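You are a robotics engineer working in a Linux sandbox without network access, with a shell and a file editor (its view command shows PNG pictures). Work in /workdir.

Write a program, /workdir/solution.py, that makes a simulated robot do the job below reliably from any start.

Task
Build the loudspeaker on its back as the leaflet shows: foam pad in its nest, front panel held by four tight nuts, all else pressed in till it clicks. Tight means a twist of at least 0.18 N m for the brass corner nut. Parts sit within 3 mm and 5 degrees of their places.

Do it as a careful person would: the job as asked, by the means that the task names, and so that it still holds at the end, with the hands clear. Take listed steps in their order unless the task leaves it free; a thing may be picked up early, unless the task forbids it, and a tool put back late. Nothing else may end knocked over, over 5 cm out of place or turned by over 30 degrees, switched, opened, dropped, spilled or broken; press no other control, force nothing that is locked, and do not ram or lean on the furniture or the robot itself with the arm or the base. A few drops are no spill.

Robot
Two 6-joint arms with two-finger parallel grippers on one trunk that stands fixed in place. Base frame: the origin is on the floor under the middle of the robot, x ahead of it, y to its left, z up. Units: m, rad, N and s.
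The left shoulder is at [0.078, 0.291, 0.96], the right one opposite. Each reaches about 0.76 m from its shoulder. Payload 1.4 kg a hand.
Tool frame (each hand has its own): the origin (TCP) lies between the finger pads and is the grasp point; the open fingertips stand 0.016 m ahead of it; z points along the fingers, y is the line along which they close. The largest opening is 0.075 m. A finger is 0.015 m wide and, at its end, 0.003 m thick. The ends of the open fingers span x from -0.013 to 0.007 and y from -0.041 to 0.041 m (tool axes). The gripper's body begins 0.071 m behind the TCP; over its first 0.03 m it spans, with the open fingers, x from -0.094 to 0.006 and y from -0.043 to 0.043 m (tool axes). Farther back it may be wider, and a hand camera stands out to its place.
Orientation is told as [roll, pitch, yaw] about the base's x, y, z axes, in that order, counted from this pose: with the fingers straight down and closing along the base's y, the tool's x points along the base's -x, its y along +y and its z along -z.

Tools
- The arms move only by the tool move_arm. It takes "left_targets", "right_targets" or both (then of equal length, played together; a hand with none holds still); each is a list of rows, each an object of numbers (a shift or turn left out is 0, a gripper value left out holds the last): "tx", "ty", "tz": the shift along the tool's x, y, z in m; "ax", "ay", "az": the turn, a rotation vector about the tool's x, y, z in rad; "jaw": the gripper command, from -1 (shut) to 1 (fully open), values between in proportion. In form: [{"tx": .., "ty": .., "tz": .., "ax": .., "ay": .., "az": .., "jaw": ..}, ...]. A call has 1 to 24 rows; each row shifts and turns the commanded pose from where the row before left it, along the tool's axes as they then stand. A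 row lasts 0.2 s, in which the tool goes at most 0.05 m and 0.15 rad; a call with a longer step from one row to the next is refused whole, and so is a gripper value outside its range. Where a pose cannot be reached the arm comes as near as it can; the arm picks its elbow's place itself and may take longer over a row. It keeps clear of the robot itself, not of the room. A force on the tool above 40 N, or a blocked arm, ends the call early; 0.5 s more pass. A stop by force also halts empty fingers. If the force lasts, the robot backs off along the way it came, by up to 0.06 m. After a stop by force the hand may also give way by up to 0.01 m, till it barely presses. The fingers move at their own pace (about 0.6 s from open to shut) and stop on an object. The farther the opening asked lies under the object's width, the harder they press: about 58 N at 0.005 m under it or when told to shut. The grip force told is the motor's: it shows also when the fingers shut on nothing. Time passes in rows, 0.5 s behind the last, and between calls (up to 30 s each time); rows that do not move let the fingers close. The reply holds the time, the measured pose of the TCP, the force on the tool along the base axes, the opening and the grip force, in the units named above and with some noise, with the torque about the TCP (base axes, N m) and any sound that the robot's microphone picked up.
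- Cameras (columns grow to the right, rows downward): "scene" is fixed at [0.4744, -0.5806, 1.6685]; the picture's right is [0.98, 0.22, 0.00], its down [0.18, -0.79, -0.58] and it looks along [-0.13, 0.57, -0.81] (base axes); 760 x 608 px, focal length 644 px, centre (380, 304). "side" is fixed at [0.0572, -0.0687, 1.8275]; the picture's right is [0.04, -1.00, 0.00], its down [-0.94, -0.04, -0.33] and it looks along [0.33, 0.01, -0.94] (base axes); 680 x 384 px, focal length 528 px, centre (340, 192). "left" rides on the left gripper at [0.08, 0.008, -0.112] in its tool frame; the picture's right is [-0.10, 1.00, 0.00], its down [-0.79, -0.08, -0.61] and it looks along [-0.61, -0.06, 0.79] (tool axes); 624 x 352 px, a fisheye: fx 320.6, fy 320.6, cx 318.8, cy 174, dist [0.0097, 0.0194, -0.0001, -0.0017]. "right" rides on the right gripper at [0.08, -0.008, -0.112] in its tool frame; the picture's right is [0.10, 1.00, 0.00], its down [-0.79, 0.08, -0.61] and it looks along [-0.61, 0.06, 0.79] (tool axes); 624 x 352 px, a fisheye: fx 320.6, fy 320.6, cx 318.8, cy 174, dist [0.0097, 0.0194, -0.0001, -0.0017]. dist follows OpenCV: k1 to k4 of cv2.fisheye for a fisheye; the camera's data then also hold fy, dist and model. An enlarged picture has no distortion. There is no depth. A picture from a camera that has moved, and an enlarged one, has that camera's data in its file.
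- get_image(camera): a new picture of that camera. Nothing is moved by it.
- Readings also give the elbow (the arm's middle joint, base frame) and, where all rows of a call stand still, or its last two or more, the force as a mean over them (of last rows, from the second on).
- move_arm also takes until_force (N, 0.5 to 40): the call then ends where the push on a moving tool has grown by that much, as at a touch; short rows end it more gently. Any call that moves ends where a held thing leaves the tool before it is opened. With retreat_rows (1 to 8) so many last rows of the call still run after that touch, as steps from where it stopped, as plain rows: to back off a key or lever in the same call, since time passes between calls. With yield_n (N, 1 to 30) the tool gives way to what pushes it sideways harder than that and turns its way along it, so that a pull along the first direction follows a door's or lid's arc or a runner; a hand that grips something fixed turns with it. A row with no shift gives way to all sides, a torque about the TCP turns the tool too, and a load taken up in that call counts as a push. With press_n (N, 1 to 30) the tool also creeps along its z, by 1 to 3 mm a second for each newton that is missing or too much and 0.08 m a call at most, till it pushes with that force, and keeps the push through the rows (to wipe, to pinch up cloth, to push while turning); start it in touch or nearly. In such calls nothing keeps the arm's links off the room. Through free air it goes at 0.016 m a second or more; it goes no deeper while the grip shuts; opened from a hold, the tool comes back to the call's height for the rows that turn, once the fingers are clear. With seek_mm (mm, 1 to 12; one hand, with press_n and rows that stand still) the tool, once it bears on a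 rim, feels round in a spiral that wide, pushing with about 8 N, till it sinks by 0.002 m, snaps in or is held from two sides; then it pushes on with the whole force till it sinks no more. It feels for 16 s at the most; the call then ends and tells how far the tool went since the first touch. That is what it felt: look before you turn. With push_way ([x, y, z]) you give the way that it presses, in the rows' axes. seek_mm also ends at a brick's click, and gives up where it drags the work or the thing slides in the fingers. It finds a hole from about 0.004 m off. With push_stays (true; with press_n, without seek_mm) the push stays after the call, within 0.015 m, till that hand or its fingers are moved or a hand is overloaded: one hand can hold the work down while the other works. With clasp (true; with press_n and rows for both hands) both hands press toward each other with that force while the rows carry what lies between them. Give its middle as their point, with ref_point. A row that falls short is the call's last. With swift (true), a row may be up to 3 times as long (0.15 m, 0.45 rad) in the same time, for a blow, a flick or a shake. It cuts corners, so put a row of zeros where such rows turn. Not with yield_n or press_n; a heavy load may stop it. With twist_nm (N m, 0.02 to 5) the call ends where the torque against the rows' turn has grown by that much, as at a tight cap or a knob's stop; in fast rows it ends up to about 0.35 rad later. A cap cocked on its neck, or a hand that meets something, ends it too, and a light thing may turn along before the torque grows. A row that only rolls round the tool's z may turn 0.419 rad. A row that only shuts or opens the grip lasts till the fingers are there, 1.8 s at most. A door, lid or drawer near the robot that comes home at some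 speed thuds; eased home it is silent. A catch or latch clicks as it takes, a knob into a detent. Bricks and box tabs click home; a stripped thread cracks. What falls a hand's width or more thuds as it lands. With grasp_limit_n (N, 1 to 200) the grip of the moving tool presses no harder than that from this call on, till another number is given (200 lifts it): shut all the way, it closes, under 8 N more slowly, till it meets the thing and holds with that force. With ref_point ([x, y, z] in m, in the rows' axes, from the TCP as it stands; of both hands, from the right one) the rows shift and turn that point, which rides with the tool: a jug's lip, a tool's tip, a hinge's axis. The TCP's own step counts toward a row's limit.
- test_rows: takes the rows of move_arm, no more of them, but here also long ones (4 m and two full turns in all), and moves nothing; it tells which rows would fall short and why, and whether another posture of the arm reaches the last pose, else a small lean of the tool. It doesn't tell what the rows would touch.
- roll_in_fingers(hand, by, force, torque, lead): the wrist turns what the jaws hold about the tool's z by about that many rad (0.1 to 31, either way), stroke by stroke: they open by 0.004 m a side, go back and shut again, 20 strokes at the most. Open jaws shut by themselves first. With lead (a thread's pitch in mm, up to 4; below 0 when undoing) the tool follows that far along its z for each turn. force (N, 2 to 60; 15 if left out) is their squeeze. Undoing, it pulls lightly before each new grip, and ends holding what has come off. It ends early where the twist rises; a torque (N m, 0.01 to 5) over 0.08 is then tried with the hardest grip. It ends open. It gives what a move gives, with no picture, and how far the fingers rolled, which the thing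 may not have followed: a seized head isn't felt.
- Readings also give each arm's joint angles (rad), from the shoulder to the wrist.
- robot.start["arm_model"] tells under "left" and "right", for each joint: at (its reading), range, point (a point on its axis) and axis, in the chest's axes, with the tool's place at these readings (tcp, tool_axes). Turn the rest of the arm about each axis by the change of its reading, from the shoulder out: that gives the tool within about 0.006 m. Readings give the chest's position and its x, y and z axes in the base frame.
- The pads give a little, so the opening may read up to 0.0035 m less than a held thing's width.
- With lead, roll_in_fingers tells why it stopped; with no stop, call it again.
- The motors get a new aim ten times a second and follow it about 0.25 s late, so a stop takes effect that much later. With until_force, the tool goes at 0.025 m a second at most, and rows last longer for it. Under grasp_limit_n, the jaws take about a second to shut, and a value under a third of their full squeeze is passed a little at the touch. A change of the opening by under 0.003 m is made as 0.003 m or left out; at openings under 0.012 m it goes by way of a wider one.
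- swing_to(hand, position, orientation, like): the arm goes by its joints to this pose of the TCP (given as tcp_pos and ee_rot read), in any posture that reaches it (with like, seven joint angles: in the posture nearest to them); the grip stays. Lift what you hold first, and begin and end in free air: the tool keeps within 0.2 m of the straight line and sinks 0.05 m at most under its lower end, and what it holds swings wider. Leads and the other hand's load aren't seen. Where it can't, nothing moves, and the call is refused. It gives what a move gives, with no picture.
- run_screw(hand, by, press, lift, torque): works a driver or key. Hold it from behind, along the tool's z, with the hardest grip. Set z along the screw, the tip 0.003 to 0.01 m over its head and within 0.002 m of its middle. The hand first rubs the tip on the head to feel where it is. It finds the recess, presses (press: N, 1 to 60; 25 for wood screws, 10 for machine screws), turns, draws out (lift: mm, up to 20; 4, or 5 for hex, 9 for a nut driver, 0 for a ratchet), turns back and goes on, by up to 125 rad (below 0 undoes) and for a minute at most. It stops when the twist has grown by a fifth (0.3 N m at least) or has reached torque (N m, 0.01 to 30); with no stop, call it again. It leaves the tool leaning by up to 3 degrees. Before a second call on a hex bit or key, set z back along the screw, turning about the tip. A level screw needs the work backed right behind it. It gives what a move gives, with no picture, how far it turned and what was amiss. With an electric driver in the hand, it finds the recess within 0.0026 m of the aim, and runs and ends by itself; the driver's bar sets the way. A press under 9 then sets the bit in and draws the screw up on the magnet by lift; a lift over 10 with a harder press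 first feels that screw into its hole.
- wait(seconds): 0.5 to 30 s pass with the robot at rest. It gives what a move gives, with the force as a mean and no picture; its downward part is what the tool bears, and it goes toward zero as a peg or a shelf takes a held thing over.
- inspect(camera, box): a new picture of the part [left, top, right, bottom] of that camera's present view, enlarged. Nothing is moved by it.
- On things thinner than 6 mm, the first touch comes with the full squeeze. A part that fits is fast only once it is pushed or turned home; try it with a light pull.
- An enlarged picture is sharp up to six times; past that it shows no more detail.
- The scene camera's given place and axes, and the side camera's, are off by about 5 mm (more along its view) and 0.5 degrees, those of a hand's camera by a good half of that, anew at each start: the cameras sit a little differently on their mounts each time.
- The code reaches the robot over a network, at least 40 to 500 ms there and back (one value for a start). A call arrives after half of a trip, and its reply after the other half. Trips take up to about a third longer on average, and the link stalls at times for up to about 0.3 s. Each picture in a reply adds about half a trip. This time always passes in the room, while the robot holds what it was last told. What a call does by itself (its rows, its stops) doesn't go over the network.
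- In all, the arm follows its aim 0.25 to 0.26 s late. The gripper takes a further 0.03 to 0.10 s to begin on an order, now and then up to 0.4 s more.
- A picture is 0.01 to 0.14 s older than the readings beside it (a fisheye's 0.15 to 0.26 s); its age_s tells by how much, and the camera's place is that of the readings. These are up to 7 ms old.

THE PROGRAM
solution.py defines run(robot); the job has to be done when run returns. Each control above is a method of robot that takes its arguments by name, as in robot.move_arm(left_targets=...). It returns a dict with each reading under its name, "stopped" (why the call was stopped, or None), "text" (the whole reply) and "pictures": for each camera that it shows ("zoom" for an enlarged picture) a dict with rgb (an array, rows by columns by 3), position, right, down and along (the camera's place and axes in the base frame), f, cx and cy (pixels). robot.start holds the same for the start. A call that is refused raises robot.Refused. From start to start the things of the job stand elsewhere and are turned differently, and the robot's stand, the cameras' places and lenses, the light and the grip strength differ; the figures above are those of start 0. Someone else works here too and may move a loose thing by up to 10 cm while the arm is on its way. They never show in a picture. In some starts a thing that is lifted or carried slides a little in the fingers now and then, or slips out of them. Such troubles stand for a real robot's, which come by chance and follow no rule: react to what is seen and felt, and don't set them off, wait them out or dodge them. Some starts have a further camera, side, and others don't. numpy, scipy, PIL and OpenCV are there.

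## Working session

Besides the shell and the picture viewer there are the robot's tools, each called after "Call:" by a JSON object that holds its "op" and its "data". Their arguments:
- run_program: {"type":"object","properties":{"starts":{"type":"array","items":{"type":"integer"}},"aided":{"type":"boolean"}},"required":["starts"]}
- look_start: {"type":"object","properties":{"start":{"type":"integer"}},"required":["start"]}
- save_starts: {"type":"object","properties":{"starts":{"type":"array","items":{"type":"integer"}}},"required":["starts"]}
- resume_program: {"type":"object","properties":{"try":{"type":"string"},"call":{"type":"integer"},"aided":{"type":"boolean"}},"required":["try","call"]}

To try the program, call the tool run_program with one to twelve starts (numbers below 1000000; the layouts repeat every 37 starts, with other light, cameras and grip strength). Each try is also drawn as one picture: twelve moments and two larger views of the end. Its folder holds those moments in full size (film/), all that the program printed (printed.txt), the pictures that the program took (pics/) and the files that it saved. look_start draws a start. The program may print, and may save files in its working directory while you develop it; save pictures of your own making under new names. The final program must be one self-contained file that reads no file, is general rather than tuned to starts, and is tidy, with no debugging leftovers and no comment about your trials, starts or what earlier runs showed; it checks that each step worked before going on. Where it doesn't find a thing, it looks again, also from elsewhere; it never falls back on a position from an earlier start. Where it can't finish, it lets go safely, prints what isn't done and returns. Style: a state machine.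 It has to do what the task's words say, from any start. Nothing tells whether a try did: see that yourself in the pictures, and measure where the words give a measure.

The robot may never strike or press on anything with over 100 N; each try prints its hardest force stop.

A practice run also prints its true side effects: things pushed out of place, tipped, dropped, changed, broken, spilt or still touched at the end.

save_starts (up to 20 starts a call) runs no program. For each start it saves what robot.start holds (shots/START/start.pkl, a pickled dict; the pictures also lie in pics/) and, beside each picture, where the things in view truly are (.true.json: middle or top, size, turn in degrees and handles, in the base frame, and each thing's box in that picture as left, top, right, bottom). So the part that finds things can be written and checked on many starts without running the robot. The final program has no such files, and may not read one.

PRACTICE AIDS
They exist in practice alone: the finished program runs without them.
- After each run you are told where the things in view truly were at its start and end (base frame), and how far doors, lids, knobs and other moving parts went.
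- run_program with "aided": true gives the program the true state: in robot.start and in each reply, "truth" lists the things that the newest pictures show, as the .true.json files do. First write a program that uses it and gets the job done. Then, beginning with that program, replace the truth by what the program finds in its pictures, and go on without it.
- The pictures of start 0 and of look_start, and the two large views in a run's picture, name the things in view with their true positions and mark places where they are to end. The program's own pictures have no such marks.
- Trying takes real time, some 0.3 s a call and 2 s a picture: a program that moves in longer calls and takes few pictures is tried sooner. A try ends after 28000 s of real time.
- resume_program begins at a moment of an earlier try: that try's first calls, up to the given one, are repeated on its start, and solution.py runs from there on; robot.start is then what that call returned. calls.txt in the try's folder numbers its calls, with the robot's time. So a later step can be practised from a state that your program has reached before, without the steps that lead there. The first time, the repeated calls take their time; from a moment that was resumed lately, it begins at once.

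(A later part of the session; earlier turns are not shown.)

```bash
cd /workdir; ls -la . src dev | head -100; wc -l src/*.py
```

```text
.:
total 48
drwxr-xr-x  9 agent agent 4096 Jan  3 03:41 .
drwxr-xr-x 22 root  root  4096 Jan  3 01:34 ..
drwxr-xr-x  3 agent agent 4096 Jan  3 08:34 dev
drwxr-xr-x  2 agent agent 4096 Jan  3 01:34 pics
drwxr-xr-x 39 agent agent 4096 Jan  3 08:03 runs
drwxr-xr-x 22 agent agent 4096 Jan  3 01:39 shots
-rw-r--r--  1 agent agent   70 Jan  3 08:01 solution.py
drwxr-xr-x  2 agent agent 4096 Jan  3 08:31 src
drwxr-xr-x  3 agent agent 4096 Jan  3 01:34 start0
-rw-r--r--  1 agent agent 1171 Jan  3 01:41 tools_sum.py
drwxr-xr-x  2 agent agent 4096 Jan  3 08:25 view

dev:
total 240
drwxr-xr-x 3 agent agent  4096 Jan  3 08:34 .
drwxr-xr-x 9 agent agent  4096 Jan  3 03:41 ..
drwxr-xr-x 2 agent agent  4096 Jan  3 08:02 __pycache__
-rw-r--r-- 1 agent agent  2023 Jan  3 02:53 ba.py
-rw-r--r-- 1 agent agent  1732 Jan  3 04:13 ba2.py
-rw-r--r-- 1 agent agent  3833 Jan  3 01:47 base.py
-rw-r--r-- 1 agent agent  1613 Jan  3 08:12 c1.py
-rw-r--r-- 1 agent agent   518 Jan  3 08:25 c2.py
-rw-r--r-- 1 agent agent   950 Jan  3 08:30 c3.py
-rw-r--r-- 1 agent agent  1281 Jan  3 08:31 c4.py
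-rw-r--r-- 1 agent agent  2324 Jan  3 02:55 cal1.py
-rw-r--r-- 1 agent agent  4109 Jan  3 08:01 collect.py
-rw-r--r-- 1 agent agent   332 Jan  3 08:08 d24.py
-rw-r--r-- 1 agent agent  9654 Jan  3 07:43 exp.py
-rw-r--r-- 1 agent agent   882 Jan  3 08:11 f1.py
-rw-r--r-- 1 agent agent   616 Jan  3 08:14 fb.py
-rw-r--r-- 1 agent agent  1884 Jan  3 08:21 fs.py
-rw-r--r-- 1 agent agent   349 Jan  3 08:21 fs.sh
-rw-r--r-- 1 agent agent  2291 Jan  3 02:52 geo1.py
-rw-r--r-- 1 agent agent  2655 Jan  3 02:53 geo2.py
-rw-r--r-- 1 agent agent  3526 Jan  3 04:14 geo3.py
-rw-r--r-- 1 agent agent  1928 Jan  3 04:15 geo4.py
-rw-r--r-- 1 agent agent  1849 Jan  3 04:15 geo5.py
-rw-r--r-- 1 agent agent  1116 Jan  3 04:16 geo6.py
-rw-r--r-- 1 agent agent     0 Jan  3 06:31 jobs.txt
-rw-r--r-- 1 agent agent  1189 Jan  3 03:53 lib.py
-rw-r--r-- 1 agent agent  1835 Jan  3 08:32 m1.py
-rw-r--r-- 1 agent agent   874 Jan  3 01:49 mont.py
-rw-r--r-- 1 agent agent  4537 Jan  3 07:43 nut1.py
-rw-r--r-- 1 agent agent 72085 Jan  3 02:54 poses.pkl
-rw-r--r-- 1 agent agent  1339 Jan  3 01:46 reach.py
-rw-r--r-- 1 agent agent   367 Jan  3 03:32 stiff.py
-rw-r--r-- 1 agent agent   872 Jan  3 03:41 t1.py
-rw-r--r-- 1 agent agent  1381 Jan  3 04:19 t2.py
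-rw-r--r-- 1 agent agent   860 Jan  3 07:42 t3.py
-rw-r--r-- 1 agent agent  1472 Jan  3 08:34 t4.py
-rw-r--r-- 1 agent agent 10840 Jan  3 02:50 vis.py
-rw-r--r-- 1 agent agent   948 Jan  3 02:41 vis0.py

src:
total 92
drwxr-xr-x 2 agent agent  4096 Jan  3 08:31 .
drwxr-xr-x 9 agent agent  4096 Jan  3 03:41 ..
-rw-r--r-- 1 agent agent  3387 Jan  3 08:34 10_math.py
-rw-r--r-- 1 agent agent 15312 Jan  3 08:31 20_vision.py
-rw-r--r-- 1 agent agent  5804 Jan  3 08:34 30_models.py
-rw-r--r-- 1 agent agent 19304 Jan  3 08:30 40_arm.py
-rw-r--r-- 1 agent agent 10613 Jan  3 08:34 50_scene.py
-rw-r--r-- 1 agent agent  9755 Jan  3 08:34 55_find.py
-rw-r--r-- 1 agent agent 11116 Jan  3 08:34 60_plan.py
  126 src/10_math.py
  305 src/20_vision.py
  138 src/30_models.py
  387 src/40_arm.py
  200 src/50_scene.py
  175 src/55_find.py
  210 src/60_plan.py
 1541 total
```

```bash
cd /workdir; cat src/00*.py src/10_math.py src/20_vision.py 2>/dev/null
```

```text
"""Builds the loudspeaker of the leaflet with two arms and their hand cameras."""
from collections import namedtuple
from copy import copy
from functools import cached_property

import cv2
import numpy as np
from scipy.ndimage import gaussian_filter1d, maximum_filter, maximum_filter1d
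from scipy.spatial.transform import Rotation

MM = 1e-3
DEG = np.pi / 180
X, Y, Z = np.eye(3)
FINGERS_DOWN = np.diag([-1.0, 1.0, -1.0])
RNG = np.random.default_rng(0)


class Trouble(Exception):
    """A step did not work as it should; the state machine decides what follows."""


class Lost(Trouble):
    """A part is not where it was thought to be."""


class NoWay(Trouble):
    """No hand can take a part to its place."""


class Stopped(Trouble):
    """The robot ended a move early."""


class OutOfReach(Stopped):
    """The arm could not take a pose."""


# ---------------------------------------------------------------- poses

def turn(vector):
    """Rotation matrices of one or many rotation vectors."""
    vector = np.asarray(vector, float)
    if vector.ndim == 1:
        return cv2.Rodrigues(vector)[0]
    return Rotation.from_rotvec(vector).as_matrix()


def rotvec(R):
    return Rotation.from_matrix(R).as_rotvec()


def pose(R=None, p=(0, 0, 0)):
    R = np.eye(3) if R is None else np.asarray(R)
    p = np.asarray(p, float)
    T = np.zeros(np.broadcast_shapes(R.shape[:-2], p.shape[:-1]) + (4, 4))
    T[..., :3, :3], T[..., :3, 3], T[..., 3, 3] = R, p, 1
    return T


def shift(*p):
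    return pose(None, p[0] if len(p) == 1 else p)


def spin(angle):
    return pose(turn(np.multiply.outer(angle, Z)))


def inv(T):
    R = np.swapaxes(T[..., :3, :3], -1, -2)
    return pose(R, -(R @ T[..., :3, 3:])[..., 0])


def moved(T, points):
    return np.asarray(points) @ T[:3, :3].T + T[:3, 3]


def unit(v):
    v = np.asarray(v, float)
    return v / np.maximum(np.linalg.norm(v, axis=-1, keepdims=True), 1e-12)


def wrap(angle):
    return (angle + np.pi) % (2 * np.pi) - np.pi


def around(count):
    """So many level unit vectors, evenly spread."""
    angles = np.arange(count) * 2 * np.pi / count
    return np.c_[np.cos(angles), np.sin(angles), np.zeros(count)]


def grid(xs, ys, zs=(0,)):
    return np.stack(np.meshgrid(xs, ys, zs, indexing="ij"), -1).reshape(-1, 3)


def yaw_of(T):
    return np.arctan2(T[1, 0], T[0, 0])


def tilt_of(T):
    return np.arccos(np.clip(T[2, 2], -1, 1))


def swing(a, b):
    """The shortest rotation that takes direction a to direction b."""
    axis = np.cross(a, b)
    return turn(unit(axis) * np.arctan2(np.linalg.norm(axis), np.dot(a, b)))


def blend(A, B, parts):
    """Poses from A to B: straight in place, evenly turned."""
    parts = np.asarray(parts, float)[:, None]
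    w = rotvec(A[:3, :3].T @ B[:3, :3])
    return pose(A[:3, :3] @ turn(parts * w), A[:3, 3] + parts * (B[:3, 3] - A[:3, 3]))


def gap(A, B):
    """Shift and rotation vector, in the outer frame, that take pose A to pose B."""
    return np.r_[B[:3, 3] - A[:3, 3], rotvec(B[:3, :3] @ A[:3, :3].T)]


def leaning(heading, lean, bank=0.0):
    """Tool axes with the fingers leaning by `lean` from straight down towards `heading`."""
    heading, lean, bank = np.broadcast_arrays(heading, lean, bank)
    return (turn(np.multiply.outer(heading, Z)) @ turn(np.multiply.outer(-lean, Y))
            @ turn(np.multiply.outer(bank, X)) @ FINGERS_DOWN)


# ---------------------------------------------------------------- shapes and pictures

class Shape:
    """A thing as solids (which hide and collide) and outlines (which are fitted). Sizes go in as mm."""

    def __init__(self):
        self.solids, self.lines, self.circles, self.barrels = [], [], [], []

    def line(self, a, b):
        self.lines.append((np.array(a) * MM, np.array(b) * MM))
        return self

    def rect(self, low, high, z):
        corners = [(low[0], low[1], z), (high[0], low[1], z), (high[0], high[1], z), (low[0], high[1], z)]
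        for i in range(4):
            self.line(corners[i - 1], corners[i])
        return self

    def circle(self, x, y, z, r):
        self.circles.append((np.array([x, y, z]) * MM, r * MM))
        return self

    def box(self, low, high, edges="", holes=()):
        """edges: t(op), s(ides), b(ottom)."""
        low, high = np.minimum(low, high), np.maximum(low, high)
        self.solids.append(("box", low * MM, high * MM, np.reshape(holes, (-1, 3)) * MM))
        for key, z in (("t", high[2]), ("b", low[2])):
            if key in edges:
                self.rect(low, high, z)
        if "s" in edges:
            for x in (low[0], high[0]):
                for y in (low[1], high[1]):
                    self.line((x, y, low[2]), (x, y, high[2]))
        return self

    def cylinder(self, x, y, r, z0, z1, edges="", bore=0.0):
        """edges: as for a box, and T, B for the two ends of the bore."""
        holes = np.reshape([(x, y, bore)] if bore else [], (-1, 3))
        self.solids.append(("cylinder", np.array([x, y, z0]) * MM, np.array([r, r, z1]) * MM, holes * MM))
        for key, z, radius in (("t", z1, r), ("b", z0, r), ("T", z1, bore), ("B", z0, bore)):
            if key in edges:
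                self.circle(x, y, z, radius)
        if "s" in edges:
            self.barrels.append((np.array([x, y]) * MM, r * MM, z0 * MM, z1 * MM))
        return self

    def hulls(self):
        """The corners of each solid, with its holes."""
        for kind, a, b, holes in self.solids:
            if kind == "box":
                yield np.array([(x, y, z) for z in (a[2], b[2]) for x in (a[0], b[0]) for y in (a[1], b[1])]), holes
            else:
                yield np.vstack([np.r_[a[:2], z] + b[0] * around(20) for z in (a[2], b[2])]), holes

    def corners(self):
        return np.vstack([corners for corners, _ in self.hulls()])

    @cached_property
    def ball(self):
        """The middle and radius of a ball that holds all solids."""
        corners = self.corners()
        middle = (corners.min(0) + corners.max(0)) / 2
        return middle, np.linalg.norm(corners - middle, axis=1).max() + 2 * MM

    def outline(self, eye, pitch):
        """Points and tangents along all outlines as seen from the eye, `pitch` rad apart."""
        lines = list(self.lines)
        for centre, r, z0, z1 in self.barrels:
            d = eye[:2] - centre
            if np.linalg.norm(d) > r:
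                for a in np.arctan2(d[1], d[0]) + np.array([1, -1]) * np.arccos(r / np.linalg.norm(d)):
                    p = centre + r * np.array([np.cos(a), np.sin(a)])
                    lines.append((np.r_[p, z0], np.r_[p, z1]))
        points, tangents = [np.zeros((0, 3))], [np.zeros((0, 3))]
        for a, b in lines:
            n = int(np.clip(np.linalg.norm(b - a) / (pitch * max(np.linalg.norm((a + b) / 2 - eye), 0.08)), 1, 40))
            points.append(a + np.outer((np.arange(n) + 0.5) / n, b - a))
            tangents.append(np.tile(unit(b - a), (n, 1)))
        for centre, r in self.circles:
            ring = around(int(np.clip(2 * np.pi * r / (pitch * np.linalg.norm(centre - eye)), 12, 80)))
            points.append(centre + r * ring)
            tangents.append(np.cross(Z, ring))
        return np.vstack(points), np.vstack(tangents)

    def hides(self, eye, points, grow):
        d = points - eye
        d = np.where(np.abs(d) < 1e-9, 1e-9, d)
        hidden = np.zeros(len(points), bool)
        for kind, a, b, holes in self.solids:
            t0, t1 = (a - grow - eye) / d, (b + grow - eye) / d
            near, far = np.minimum(t0, t1), np.maximum(t0, t1)
            if kind == "box":
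                near, far = near.max(1), far.min(1)
            else:
                o, flat = eye[:2] - a[:2], (d[:, :2] ** 2).sum(1)
                mid = -d[:, :2] @ o
                half = np.sqrt(np.maximum(mid * mid - flat * (o @ o - (b[0] + grow) ** 2), 0))
                near, far = np.maximum(near[:, 2], (mid - half) / flat), np.minimum(far[:, 2], (mid + half) / flat)
            near, far = np.maximum(near, 0), np.minimum(far, 1)
            hit = near < far
            for x, y, r in holes:
                hit &= np.maximum(*[np.linalg.norm(eye[:2] + t[:, None] * d[:, :2] - (x, y), axis=1)
                                    for t in (near, far)]) > r - grow
            hidden |= hit
        return hidden


class View:
    """A pinhole picture with its camera's pose; `free` marks the pixels that the hands do not cover."""

    def __init__(self, picture):
        self.rgb = np.asarray(picture["rgb"])
        self.f, self.centre = picture["f"], np.array([picture["cx"], picture["cy"]]) - 0.5
        u, _, vt = np.linalg.svd(np.array([picture["right"], picture["down"], picture["along"]]).T)
        self.T = pose(u @ vt, picture["position"])
        self.free = np.ones(self.rgb.shape[:2], np.uint8)
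        self.blurred = {}

    @property
    def eye(self):
        return self.T[:3, 3]

    def project(self, points):
        c = (np.asarray(points) - self.eye) @ self.T[:3, :3]
        return c[..., :2] / np.maximum(c[..., 2:], 1e-4) * self.f + self.centre

    def ray(self, pixels):
        d = (np.asarray(pixels) - self.centre) / self.f
        return np.concatenate([d, np.ones_like(d[..., :1])], -1) @ self.T[:3, :3].T

    def shows(self, points, rim=4):
        pixels = self.project(points)
        inside = (pixels > rim).all(-1) & (pixels < np.array(self.free.shape[::-1]) - rim - 1).all(-1)
        inside &= (points - self.eye) @ self.T[:3, 2] > 0.02
        inside[inside] = self.free[tuple(pixels[inside].round().astype(int).T[::-1])] > 0
        return inside

    def cover(self, hulls):
        for hull in hulls:
            if ((hull - self.eye) @ self.T[:3, 2] > 0.005).all():
                corners = np.clip(self.project(hull), -9000, 9000).round().astype(np.int32)
                cv2.fillConvexPoly(self.free, cv2.convexHull(corners), 0)

    def cut(self, middle, radius, pitch=0.0):
        """The part of the view round a point, with pixels no finer than `pitch` m there."""
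        size = np.array(self.free.shape[::-1])
        pixels = self.project(middle + radius * np.vstack([around(8), Z / 2, -Z / 2]))
        low = np.clip(pixels.min(0) - 8, 0, size - 16).astype(int)
        high = np.clip(pixels.max(0) + 8, low + 16, size).astype(int)
        part, window = copy(self), np.s_[low[1]:high[1], low[0]:high[0]]
        part.rgb, part.free, part.centre, part.blurred = self.rgb[window], self.free[window], self.centre - low, {}
        scale = np.linalg.norm(middle - self.eye) / max(self.f * pitch, 1e-9)
        if scale < 1:
            part.rgb = cv2.resize(part.rgb, None, fx=scale, fy=scale, interpolation=cv2.INTER_AREA)
            part.free = cv2.resize(part.free, None, fx=scale, fy=scale, interpolation=cv2.INTER_NEAREST)
            part.f, part.centre = self.f * scale, (part.centre + 0.5) * scale - 0.5
        return part

    def level(self, k):
        if k not in self.blurred:
            self.blurred[k] = cv2.GaussianBlur(self.rgb.astype(np.float32), (0, 0), 0.8 * k)
        return self.blurred[k]


def sampled(image, pixels, mode=cv2.INTER_LINEAR):
    return cv2.remap(image, pixels.astype(np.float32), None, mode, borderMode=cv2.BORDER_REPLICATE)


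def clear_of(eye, points, parts, blockers):
    """Which of the points can be seen from the eye, given the parts they lie on and other things round about."""
    seen = np.ones(len(points), bool)
    for things, grow in ((parts, -0.25 * MM), (blockers, 1.5 * MM)):
        for shape, T in things:
            rays, centre = unit(points - eye), moved(T, shape.ball[0]) - eye
            index = np.flatnonzero(seen & (centre @ centre - (rays @ centre) ** 2 < shape.ball[1] ** 2))
            if len(index):
                back = inv(T)
                seen[index] = ~shape.hides(moved(back, eye), moved(back, points[index]), grow)
    return seen


def unhidden(view, points, parts, blockers):
    seen = view.shows(points)
    seen[seen] = clear_of(view.eye, points[seen], parts, blockers)
    return seen


def outlines(view, parts, spacing):
    """Points and tangents along the parts' outlines, so many pixels apart."""
    found = [shape.outline(moved(inv(T), view.eye), spacing / min(view.f, 700)) for shape, T in parts]
    return (np.vstack([moved(T, points) for (points, _), (_, T) in zip(found, parts)]),
            np.vstack([tangents @ T[:3, :3].T for (_, tangents), (_, T) in zip(found, parts)]))


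def outline_in(view, parts, blockers, pivot, spacing=7):
    """Visible outline points: their pixels, tangents and normals, and how a twist about the pivot shifts them."""
    points, tangents = outlines(view, parts, spacing)
    seen = unhidden(view, points, parts, blockers)
    points, tangents = points[seen], tangents[seen]
    pixels, c = view.project(points), (points - view.eye) @ view.T[:3, :3]
    along = unit(view.project(points + 1e-4 * tangents) - pixels)
    across = along[:, ::-1] * [-1, 1]
    slope = (np.c_[across, -(across * c[:, :2]).sum(1) / c[:, 2]] * view.f / c[:, 2:]) @ view.T[:3, :3].T
    return pixels, along, across, np.c_[slope, np.cross(points - pivot, slope)], points


def edges_across(view, pixels, along, across, k, reach):
    """Strength (0 to 1) and place of the picture's edges across each outline point, in steps of k pixels."""
    line = pixels[:, None] + (np.arange(-reach - 1, reach + 2) * k)[None, :, None] * across[:, None]
    taps = [sampled(view.level(k), line + a * k * along[:, None]) for a in (-2, 0, 2)]
    colour = sum(taps) / 3
    step = np.linalg.norm(colour[:, 2:] - colour[:, :-2], axis=2)
    drift = np.linalg.norm(taps[2] - taps[0], axis=2)[:, 1:-1] / 2
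    light = gaussian_filter1d(np.linalg.norm(colour, axis=2), 3, axis=1)[:, 1:-1]
    contrast = np.maximum(step - drift, 0) / (light + 60)
    left, mid, right = step[:, :-2], step[:, 1:-1], step[:, 2:]
    peak = np.pad((mid >= left) & (mid > right), ((0, 0), (1, 1)))
    between = np.pad(np.clip((left - right) / np.minimum(2 * (left - 2 * mid + right), -1e-6), -0.5, 0.5), ((0, 0), (1, 1)))
    peak &= (contrast > 0.02) & (sampled(view.free, line[:, 1:-1], cv2.INTER_NEAREST) > 0)
    return peak * contrast ** 2 / (contrast ** 2 + 0.07 ** 2), between + np.arange(-reach, reach + 1)


EDGE_TRUST = 0.15


def settle(J, strength, place, x, spent, widths):
    """Least squares on the linearised outline, each point drawn to the edges near it; x counts in spreads."""
    for width in widths:
        miss = place - (J @ x)[:, None]
        pull = strength * np.exp(-0.5 * (miss / width) ** 2)
        total = pull.sum(1)
        weight = total / (total + 0.15) * EDGE_TRUST / width ** 2
        mean = (pull * miss).sum(1) / np.maximum(total, 1e-9)
        x = x + np.linalg.solve(J.T @ (J * weight[:, None]) + np.eye(len(x)), J.T @ (weight * mean) - x - spent)
    hits = (strength * np.exp(-0.5 * ((place - (J @ x)[:, None]) / 1.2) ** 2)).max(1)
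    return x, hits, weight


def promising(J, strength, reach):
    """A few different twists that lay much of the outline on edges, by random search."""
    soft = gaussian_filter1d(maximum_filter1d(strength, 3, axis=1), 1.2, axis=1)
    soft[:, [0, -1]] = 0
    tries = RNG.normal(size=(2000, J.shape[1])) * RNG.uniform(0.4, 1.3, (2000, 1))
    for scatter in (0.25, 0.1, 0):
        worth = soft[np.arange(len(J)), np.clip((tries @ J.T + reach + 0.5).astype(int), 0, 2 * reach)].sum(1)
        tries = tries[np.argsort(0.5 * (tries ** 2).sum(1) - EDGE_TRUST * worth)[:40]]
        if scatter:
            tries = np.vstack([tries] + [tries + RNG.normal(size=tries.shape) * scatter for _ in range(25)])
    starts = [np.zeros(J.shape[1])]
    for x in tries:
        if len(starts) < 7 and all(np.abs(J @ (x - other)).mean() > 1.5 for other in starts):
            starts.append(x)
    return starts


def spreads(shifts=(), turns=()):
    """The twists that a fit may use, one column for each, as large as is usual."""
    return np.array([np.r_[s, 0, 0, 0] for s in shifts] + [np.r_[0, 0, 0, w] for w in turns], float).T


Fit = namedtuple("Fit", "move score count information")


def fit(views, parts, pivot, twists, blockers=(), search=True):
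    """Moves the parts together about the pivot, till their outlines lie on the edges in the pictures."""
    move, spent, spans = np.eye(4), np.zeros(twists.shape[1]), None
    for turn_no in range(6):
        now, centre = [(shape, move @ T) for shape, T in parts], moved(move, pivot)
        seen = [outline_in(view, now, blockers, centre) for view in views]
        if sum(len(o[0]) for o in seen) < 10:
            return Fit(np.eye(4), 0.0, 0, np.zeros((6, 6)))
        if spans is None:
            spans = [2.5 * np.percentile(np.linalg.norm(o[3] @ twists, axis=1), 75) if search and len(o[0]) else 6
                     for o in seen]
        steps = [int(np.clip(np.ceil(span / 24), 1, 6)) for span in spans]
        reach = int(np.clip(max(span / k for span, k in zip(spans, steps)) * 1.3 + 3, 7, 40))
        found = [edges_across(view, *o[:3], k, reach) + (o[3] / k,) for view, o, k in zip(views, seen, steps) if len(o[0])]
        strength, place, slopes = (np.vstack(column) for column in zip(*found))
        J = slopes @ twists
        starts = promising(J, strength, reach) if search and turn_no == 0 else [0 * spent]
        widths = (3, 2.5, 2, 1.5, 1.2, 1, 1) if turn_no < 2 else (1.5, 1.2, 1, 1, 0.8, 0.8)
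        x, hits, weight = max((settle(J, strength, place, x, spent, widths) for x in starts),
                              key=lambda s: 2 * EDGE_TRUST * s[1].sum() - 0.5 * ((s[0] + spent) ** 2).sum())
        spent, twist = spent + x, twists @ x
        move = pose(turn(twist[3:]), centre + twist[:3]) @ shift(-centre) @ move
        if turn_no and max(steps) == 1 and np.abs(J @ x).max() < 0.5:
            break
        spans = [min(span / 2.5, 8 * k) for span, k in zip(spans, steps)]
    return Fit(move, float(hits.mean()), len(hits), slopes.T @ (slopes * weight[:, None]))


def fit_hard(views, parts, pivot, twists, blockers=(), enough=0.68, tries=45):
    """As fit, but begins anew from other places till the outlines lie well."""
    best = fit(views, parts, pivot, twists, blockers)
    for attempt in range(tries):
        if best.score > enough:
            break
        twist = twists @ RNG.normal(size=twists.shape[1])
        start = pose(turn(twist[3:]), pivot + twist[:3]) @ shift(-pivot) if attempt % 3 else best.move
        found = fit(views, [(shape, start @ T) for shape, T in parts], pivot, twists, blockers)
        if found.score > best.score and found.count > best.count / 2:
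            best = found._replace(move=found.move @ start)
    return best
```

```bash
cd /workdir; cat src/40_arm.py
```

```text
# ---------------------------------------------------------------- one arm

JOINTS = [0, 1, 3, 4, 5, 6]
SQUARE = np.array([0, 0, np.pi / 2, 0, np.pi / 2, 0])
STIFFNESS = np.array([80.0, 80, 80, 10, 10, 10])
LINK_MASS = np.array([1.3, 0.9, 0.45, 0.4, 0.7])
MAX_OPENING = 0.075
# Calibration: joint zeros, sag, backlash, shift and tilt of the base, shift and tilt of the hand.
CAL_SPREAD = np.r_[[.02, .02, .02, .04, .05, .06], [1e-6, 1e-3, 3e-3, 6e-3, 8e-3, 1e-6], [1e-6] * 3, .012, 1e-6, 1e-6,
                   [7e-4] * 6, [.012] * 3, [.015] * 2, [.004] * 3, [.004] * 2]
CAL_USUAL = np.r_[[0] * 6, [0, 1e-3, 2e-3, 5e-3, 5e-3, 0], [0] * 3, .008, 0, 0,
                  [-2.2e-3, -1.3e-3, -2e-4, -4e-4, -1.5e-3, -1.2e-3], [0] * 10]


class Chain:
    """The kinematics of an arm as its readings tell them."""

    def __init__(self, start, side):
        model = start["arm_model"][side]
        chest = np.array(start["chest position"])
        self.range = np.array(model["range"])[JOINTS]
        self.zero = np.array(model["at"])[JOINTS]
        self.points = np.array(model["point"])[JOINTS] + chest
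        self.axes = unit(np.array(model["axis"])[JOINTS])
        u, _, vt = np.linalg.svd(np.array(model["tool_axes"]).T)
        self.tool = pose(u @ vt, np.array(model["tcp"]) + chest)
        self.tool, self.points, self.axes = self.links(SQUARE)
        self.zero = SQUARE
        self.sense = np.sign((self.axes * [Z, Y, Y, Y, Z, X]).sum(1))
        self.base, self.shoulder, elbow, pitch = self.points[:4]
        wrist = np.r_[self.points[4, :2], self.points[5, 2]]
        self.wrist_in_tool = moved(inv(self.tool), wrist)
        self.lengths = [np.linalg.norm(d) for d in (elbow - self.shoulder, pitch - elbow, wrist - pitch)]
        self.crook = np.arctan2(*(pitch - elbow)[[0, 2]])

    def links(self, q):
        """The tool's pose, and a point on each joint's axis with that axis."""
        R, p, points, axes = np.eye(3), np.zeros(3), np.empty((6, 3)), np.empty((6, 3))
        for i in range(6):
            points[i], axes[i] = R @ self.points[i] + p, R @ self.axes[i]
            R = R @ turn(self.axes[i] * (q[i] - self.zero[i]))
            p = points[i] - R @ self.points[i]
        return pose(R, p) @ self.tool, points, axes

    def jacobian(self, q):
        T, points, axes = self.links(q)
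        return T, np.vstack([np.cross(axes, T[:3, 3] - points).T, axes.T])

    def solve(self, T):
        """Joint angles for many poses at once, and how far they stay inside the arm's limits (rad)."""
        upper, fore, neck = self.lengths
        w = T[..., :3, :3] @ self.wrist_in_tool + T[..., :3, 3] - self.base
        a1 = np.arctan2(w[..., 1], w[..., 0])
        M = turn(np.multiply.outer(-a1, Z)) @ T[..., :3, :3] @ self.tool[:3, :3].T
        pitch = np.arctan2(-M[..., 2, 0], M[..., 0, 0])
        r = np.hypot(w[..., 0], w[..., 1]) - (self.shoulder - self.base)[0] - neck * np.cos(pitch)
        h = w[..., 2] - (self.shoulder - self.base)[2] + neck * np.sin(pitch)
        c = (r * r + h * h - upper ** 2 - fore ** 2) / (2 * upper * fore)
        bend = np.arccos(np.clip(c, -1, 1))
        a2 = np.arctan2(r, h) - np.arctan2(fore * np.sin(bend), upper + fore * np.cos(bend))
        a3 = bend - self.crook
        q = SQUARE + self.sense * np.stack([a1, a2, a3, wrap(pitch - a2 - a3), np.arcsin(np.clip(M[..., 1, 0], -1, 1)),
                                            np.arctan2(-M[..., 1, 2], M[..., 1, 1])], -1)
        room = np.minimum(q - self.range[:, 0], self.range[:, 1] - q)
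        room[..., 2] = np.minimum(room[..., 2], bend - 0.3 - 3 * np.maximum(c - 1, 0))
        room[..., 4] -= 0.25
        return q, room.min(-1)

    def exact(self, T):
        q = self.solve(T)[0]
        C, J = self.jacobian(q)
        return q + np.linalg.solve(J.T @ J + 1e-6 * np.eye(6), J.T @ gap(C, T))

    def weight(self, q, load):
        """The torque that the arm's own weight and a load (N) put on each joint."""
        T, p, axes = self.links(q)
        middles = np.array([(p[1] + p[2]) / 2, (p[2] + p[3]) / 2, p[4], p[5], moved(T, [-0.044, 0, -0.09]), T[:3, 3]])
        weights = np.r_[9.81 * LINK_MASS, load]
        levers = np.array([weights[max(i - 1, 0):] @ (middles[max(i - 1, 0):] - p[i]) for i in range(6)])
        return levers[:, 0] * axes[:, 1] - levers[:, 1] * axes[:, 0]


class Calibration:
    """Where the hand truly is at given joint readings, learnt from what its camera sees."""

    def __init__(self, chain):
        self.chain, self.values, self.seen = chain, CAL_USUAL.copy(), []
        self.cov, self.load = np.diag(CAL_SPREAD ** 2), 0.0

    def terms(self, q, slack):
        torque = self.chain.weight(q, self.load)
        return np.hstack([np.eye(6), np.diag(torque), np.diag(np.tanh(torque / 0.03)), np.diag(slack)])

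    def ends(self):
        v = self.values
        R = turn(np.r_[v[27:29], 0])
        base = pose(R, v[24:27] + self.chain.shoulder - R @ self.chain.shoulder)
        return base, pose(turn(np.r_[v[32:34], 0]), v[29:32])

    def true(self, q, slack):
        base, hand = self.ends()
        return base @ self.chain.links(q + self.terms(q, slack) @ self.values[:24])[0] @ hand

    def rough_joints(self, T):
        """Joint readings for many true poses, sag and backlash left out, with the room to the limits."""
        base, hand = self.ends()
        q, room = self.chain.solve(inv(base) @ T @ inv(hand))
        q = q - self.values[:6]
        return q, np.minimum(room, np.minimum(q - self.chain.range[:, 0], self.chain.range[:, 1] - q).min(-1))

    def joints(self, T, slack):
        base, hand = self.ends()
        true = q = self.chain.exact(inv(base) @ T @ inv(hand))
        for _ in range(2):
            q = true - self.terms(q, slack) @ self.values[:24]
        return q

    def slopes(self, q, slack):
        T, J = self.chain.jacobian(q + self.values[:6])
        lever = T[:3, 3] - self.chain.shoulder
        return np.c_[J @ self.terms(q, slack), np.eye(6)[:, :3], np.r_[np.cross(X, lever), X], np.r_[np.cross(Y, lever), Y],
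                     np.r_[T[:3, :3], np.zeros((3, 3))], np.r_[np.zeros((3, 2)), T[:3, :2]]]

    def doubt(self, q, slack):
        """Covariance of the hand's true pose."""
        A = self.slopes(q, slack)
        return A @ self.cov @ A.T + np.diag([5e-4] * 3 + [2e-3] * 3) ** 2

    def learn(self, q, slack, T, cov):
        self.seen.append((q, slack, T, np.linalg.inv(cov + np.diag([3e-4] * 3 + [1.2e-3] * 3) ** 2)))
        for rounds in range(4):
            H = np.diag(CAL_SPREAD ** -2.0)
            g = H @ (CAL_USUAL - self.values)
            for q, slack, T, W in self.seen:
                A, e = self.slopes(q, slack), gap(self.true(q, slack), T)
                W = W / (1 + (e @ W @ e / 25 if rounds else 0))
                H, g = H + A.T @ W @ A, g + A.T @ W @ e
            self.cov = np.linalg.inv(H)
            self.values = self.values + self.cov @ g


class Link:
    """Calls the robot's controls and counts the clicks that its microphone picks up."""

    def __init__(self, robot):
        self.robot, self.start, self.clicks = robot, robot.start, 0

    def __call__(self, control, **arguments):
        try:
            reply = getattr(self.robot, control)(**arguments)
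        except self.robot.Refused as refusal:
            raise Stopped(str(refusal)) from None
        self.clicks += any(line.startswith("heard") and ("snap" in line or "click" in line)
                           for line in reply["text"].splitlines())
        return reply


# A moving joint trails its command by its sag plus or minus its play (rad); both are learnt on the way.
USUAL_SAG = np.array([0, -3.5, -3, 0, 0, 0]) * 1e-3
USUAL_PLAY = np.array([7.5, 25, 14, 16, 12.5, 13]) * 1e-3
WRIST_LAG = np.array([0, 0, 0, 0.45, 0.45, 0.45])
LIFT, FINE_JOINTS = 1, [1, 3, 4, 5]
STILL = np.zeros(6)
ZOOMS = {"wide": 210, "normal": 160, "close": 100}


def jaw(opening):
    return float(np.clip(2 * opening / MAX_OPENING - 1, -1, 1))


class Arm:
    """Moves one arm by its joints, allowing for their friction, and takes pictures with its camera."""

    def __init__(self, link, side):
        self.link, self.side = link, side
        self.chain = Chain(link.start, side)
        self.calibration = Calibration(self.chain)
        self.q = None
        self.read(link.start)
        self.aim, self.way, self.adrift = self.q.copy(), STILL, True
        self.sag, self.play_width = USUAL_SAG.copy(), USUAL_PLAY.copy()
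        picture = link.start["pictures"][side]
        self.camera = inv(self.reading) @ View(picture).T
        self.lens = picture["f"], picture["cx"], picture["cy"], np.array(picture["rgb"].shape[1::-1])
        self.grip_frame, self.finger_doubt, self.barred = np.eye(4), 6.0, []

    def read(self, reply):
        side = self.side
        self.reading = pose(Rotation.from_euler("xyz", reply[f"{side}_ee_rot"]).as_matrix() @ FINGERS_DOWN,
                            reply[f"{side}_tcp_pos"])
        before, self.q = self.q, self.chain.exact(self.reading)
        if before is not None:
            pulled = self.aim - self.q - self.lead(STILL)
            self.way = np.where((np.abs(self.q - before) > 0.002) | (np.abs(pulled) > 0.7 * self.play_width),
                                np.sign(pulled), self.way)
        self.force, self.torque = np.array(reply[f"{side}_force"]), np.array(reply[f"{side}_ft_torque"])
        self.opening = reply[f"{side}_gripper_width"]

    @property
    def T(self):
        """Where the hand truly is."""
        return self.calibration.true(self.q, self.way) @ self.grip_frame

    @property
    def eye(self):
        """The camera's place in the hand's axes."""
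        return (inv(self.grip_frame) @ self.camera)[:3, 3]

    def hulls(self):
        """Boxes round the arm's links."""
        joints = np.vstack([self.chain.links(self.q)[1][1:], moved(self.T, self.eye)])
        cube = 0.05 * grid((-1, 1), (-1, 1), (-1, 1))
        return [np.vstack([a + cube, b + cube]) for a, b in zip(joints, joints[1:])]

    def joints(self, T, way=STILL):
        return self.calibration.joints(T @ inv(self.grip_frame), way)

    def rates(self, point):
        """How a point of the hand (tool axes) shifts and turns with each joint."""
        T, J = self.chain.jacobian(self.q)
        return np.vstack([J[:3] + np.cross(J[3:].T, T[:3, :3] @ point).T, J[3:]])

    def bearing(self, force, point=np.zeros(3)):
        """How far the commands must lead the joints for the hand to push with this force at this point."""
        return self.rates(point)[:3].T @ force / STIFFNESS

    def lead(self, way):
        return self.sag + way * self.play_width + self.bearing(self.calibration.load * Z)

    def rows(self, aims, pace):
        """Rows for move_arm along straight lines in joint space, each with the aim that it ends at."""
        rows = []
        for last, aim in zip([self.aim] + aims, aims):
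            count, size = 1, np.inf
            while size > pace:
                path = np.linspace(last, aim, count + 1)
                poses = np.array([self.chain.links(q)[0] for q in path])
                steps = inv(poses[:-1]) @ poses[1:]
                shifts, turns = steps[:, :3, 3], rotvec(steps[:, :3, :3])
                size = max(np.linalg.norm(shifts, axis=1).max() / 0.048, np.linalg.norm(turns, axis=1).max() / 0.145,
                           np.abs(aim - last).max() / count / 0.17)
                count = max(count + 1, int(count * size / pace))
            rows += [(q, dict(zip(("tx", "ty", "tz", "ax", "ay", "az"), values)))
                     for q, values in zip(path[1:], np.c_[shifts, turns].tolist())]
        return rows

    def send(self, rows, **options):
        for first in range(0, len(rows), 24):
            batch = rows[first:first + 24]
            reply = self.link("move_arm", **{f"{self.side}_targets": [row for _, row in batch]}, **options)
            self.aim = batch[-1][0]
            self.read(reply)
            if reply["stopped"] or "out of reach" in reply["text"]:
                self.aim, self.adrift = self.q + self.lead(STILL), True
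                raise Stopped(reply["stopped"]) if reply["stopped"] else OutOfReach("a pose is out of the arm's reach")

    def play(self, aims, rest=0, pace=1.0, opening=None, **options):
        """Commands the joints through the aims, then rests for some rows."""
        rows = self.rows(list(aims) + [aims[-1]] * rest, pace)
        if opening is not None:
            rows[0][1]["jaw"] = jaw(opening)
        self.send(rows, **options)

    def anchor(self):
        """Sets the command anew after a stop, in free air."""
        T = self.chain.links(self.aim)[0]
        angles = Rotation.from_matrix(T[:3, :3] @ FINGERS_DOWN).as_euler("xyz")
        self.read(self.link("swing_to", hand=self.side, position=T[:3, 3].tolist(), orientation=angles.tolist()))
        self.adrift = False

    def follow(self, path, rest=2, pace=1.0, free=True, **options):
        """Takes the joints along a path, each command leading its joint by what friction holds back."""
        aims, way, run = [], STILL, STILL
        for last, q in zip([self.q] + list(path), path):
            step = q - last
            now = np.where(np.abs(step) > 0.0008, np.sign(step), way)
            run, way = np.abs(step) + run * (now == way), now
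            if not aims:
                aims.append(last + self.lead(0.8 * way))
            aims.append(q + self.lead(way))
        self.play(aims, rest, pace, **options)
        if free and rest >= 2 and not self.adrift:
            miss = np.where(run > 0.012, np.clip(path[-1] - self.q, -0.015, 0.015), 0)
            self.sag = self.sag + 0.25 * miss + 0.05 * (USUAL_SAG - self.sag)
            self.play_width = np.clip(self.play_width + 0.12 * way * miss, 0.5 * USUAL_PLAY, 2 * USUAL_PLAY)

    def glide(self, T, **options):
        """Takes the hand to T on a straight line."""
        far = gap(self.T, T)
        count = int(max(np.linalg.norm(far[:3]) / 0.016, np.linalg.norm(far[3:]) / 0.08)) + 1
        way = np.sign(self.joints(T) - self.q)
        self.follow([self.joints(P, way) for P in blend(self.T, T, np.arange(1, count + 1) / count)], **options)

    def sweep(self, poses, push=0.0):
        """Rows that take the hand briskly through the poses, pushing down with so many newtons."""
        path = np.array([self.joints(T) for T in poses])
        speeds = np.gradient(path, axis=0)
        ways = np.tanh(speeds / np.abs(speeds).max() / 0.015)
        speeds[[0, -1]] *= [[0.5], [0]]
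        return self.rows([q + self.lead(way) + WRIST_LAG * speed + self.bearing(-Z * push)
                          for q, way, speed in zip(path, ways, speeds)], 2.5)

    def fine_step(self, point, move, angle):
        """The turns of the shoulder's lift and the wrist that shift a point of the hand and turn it about the upright."""
        rates, step = self.rates(point), np.zeros(6)
        if angle is None:
            step[FINE_JOINTS[:3]] = np.linalg.solve(rates[:3, FINE_JOINTS[:3]], move)
        else:
            step[FINE_JOINTS] = np.linalg.solve(rates[[0, 1, 2, 5]][:, FINE_JOINTS], np.r_[move, angle])
        return step, np.abs(step) * (np.linalg.norm(rates[:3], axis=0) + 0.1 * np.abs(rates[5]))

    def trim(self, point, goal, within, R=None, tries=6):
        """Brings a point of the hand (tool axes) to the goal and, if R is given, the hand to that heading."""
        extra, last = STILL, STILL
        for _ in range(tries):
            miss, angle = goal - moved(self.T, point), None if R is None else rotvec(R @ self.T[:3, :3].T)[2]
            if np.linalg.norm(miss[:2]) < within and abs(miss[2]) < 2 * within and abs(angle or 0) < 8 * within:
                return
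            step, effect = self.fine_step(point, miss, angle)
            step *= effect > np.array([0, 1.5, 0, 0.5, 0.5, 0.5]) * within
            extra = np.where(step * last > 0, extra + 0.7 * step, 0)
            aim = self.q + step + extra + self.lead(np.sign(step))
            self.play([(aim + self.q + self.lead(np.sign(step) * 0.5)) / 2, aim], rest=2)
            last = step

    def lower(self, point, depth):
        """Lowers the hand by the shoulder alone, which leaves the wrist at rest."""
        step = np.zeros(6)
        step[LIFT] = -depth / self.rates(point)[2, LIFT]
        self.follow([self.q + step], pace=0.1, free=False)

    def rub(self, point, move, angle, force):
        """Slides a point of the hand sideways while it bears down with a light force."""
        step = self.fine_step(point, move, angle)[0]
        step[LIFT] = 0
        way = np.sign(step)
        way[LIFT] = -np.sign(self.rates(point)[2, LIFT])
        base, drag = self.q + self.lead(way) + self.bearing(-Z * force, point), self.bearing(0.4 * force * unit(move), point)
        self.play([base + drag / 2 - 0.3 * np.sign(step) * self.play_width, base + drag + step / 2, base + drag + step], rest=1)

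    def push(self, point, force):
        """Pushes straight down at a point of the hand."""
        ahead = self.bearing(-Z * force, point)
        aim = self.q + ahead + self.lead(np.sign(ahead) * (np.abs(ahead) > 0.004))
        self.play([(self.aim + aim) / 2, aim], rest=1)

    def relax(self):
        self.play([self.q + self.lead(STILL)], rest=1, pace=0.3)

    def set_opening(self, opening, **options):
        self.play([self.aim], opening=opening, **options)

    def look(self, zoom="normal", at=None):
        """A picture from the hand's camera, centred on a point if one is given."""
        f, cx, cy, size = self.lens
        hand, middle = self.calibration.true(self.q, self.way), np.array([cx, cy])
        if at is not None:
            c = moved(inv(hand @ self.camera), at)
            middle = middle + f * unit(c[:2]) * np.arctan2(np.linalg.norm(c[:2]), c[2])
        half = np.array([ZOOMS[zoom], 60])
        middle = np.clip(middle, half, size - half)
        box = np.r_[middle - half, middle + half].round().astype(int).tolist()
        view = View(self.link("inspect", camera=self.side, box=box)["pictures"]["zoom"])
        view.T = hand @ inv(self.reading) @ view.T
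        view.cover([moved(self.T, hull) for hull in hand_hulls(self.opening, self.finger_doubt)])
        return view

    def learn_from(self, view, landmarks):
        """Corrects the calibration, and the view's pose, by things whose places are known."""
        hand = self.calibration.true(self.q, self.way)
        twists = np.linalg.cholesky(self.calibration.doubt(self.q, self.way))
        found = fit_hard([view], landmarks, hand[:3, 3], twists)
        view.blurred.clear()
        if found.score < 0.6 or found.count < 50:
            return False
        self.calibration.learn(self.q, self.way, inv(found.move) @ hand, np.linalg.inv(found.information + np.eye(6)))
        view.T = inv(found.move) @ view.T
        return True

    def find_fingers(self, views):
        """Learns where the open fingers are from views whose poses are given in the hand's axes."""
        found = fit_hard(views, [(finger_shape(), np.eye(4))], np.zeros(3), spreads(np.eye(3) * 0.004, np.eye(3) * 0.003))
        if found.score > 0.5:
            self.grip_frame, self.finger_doubt = found.move, 1.5
        return found.score > 0.5
```

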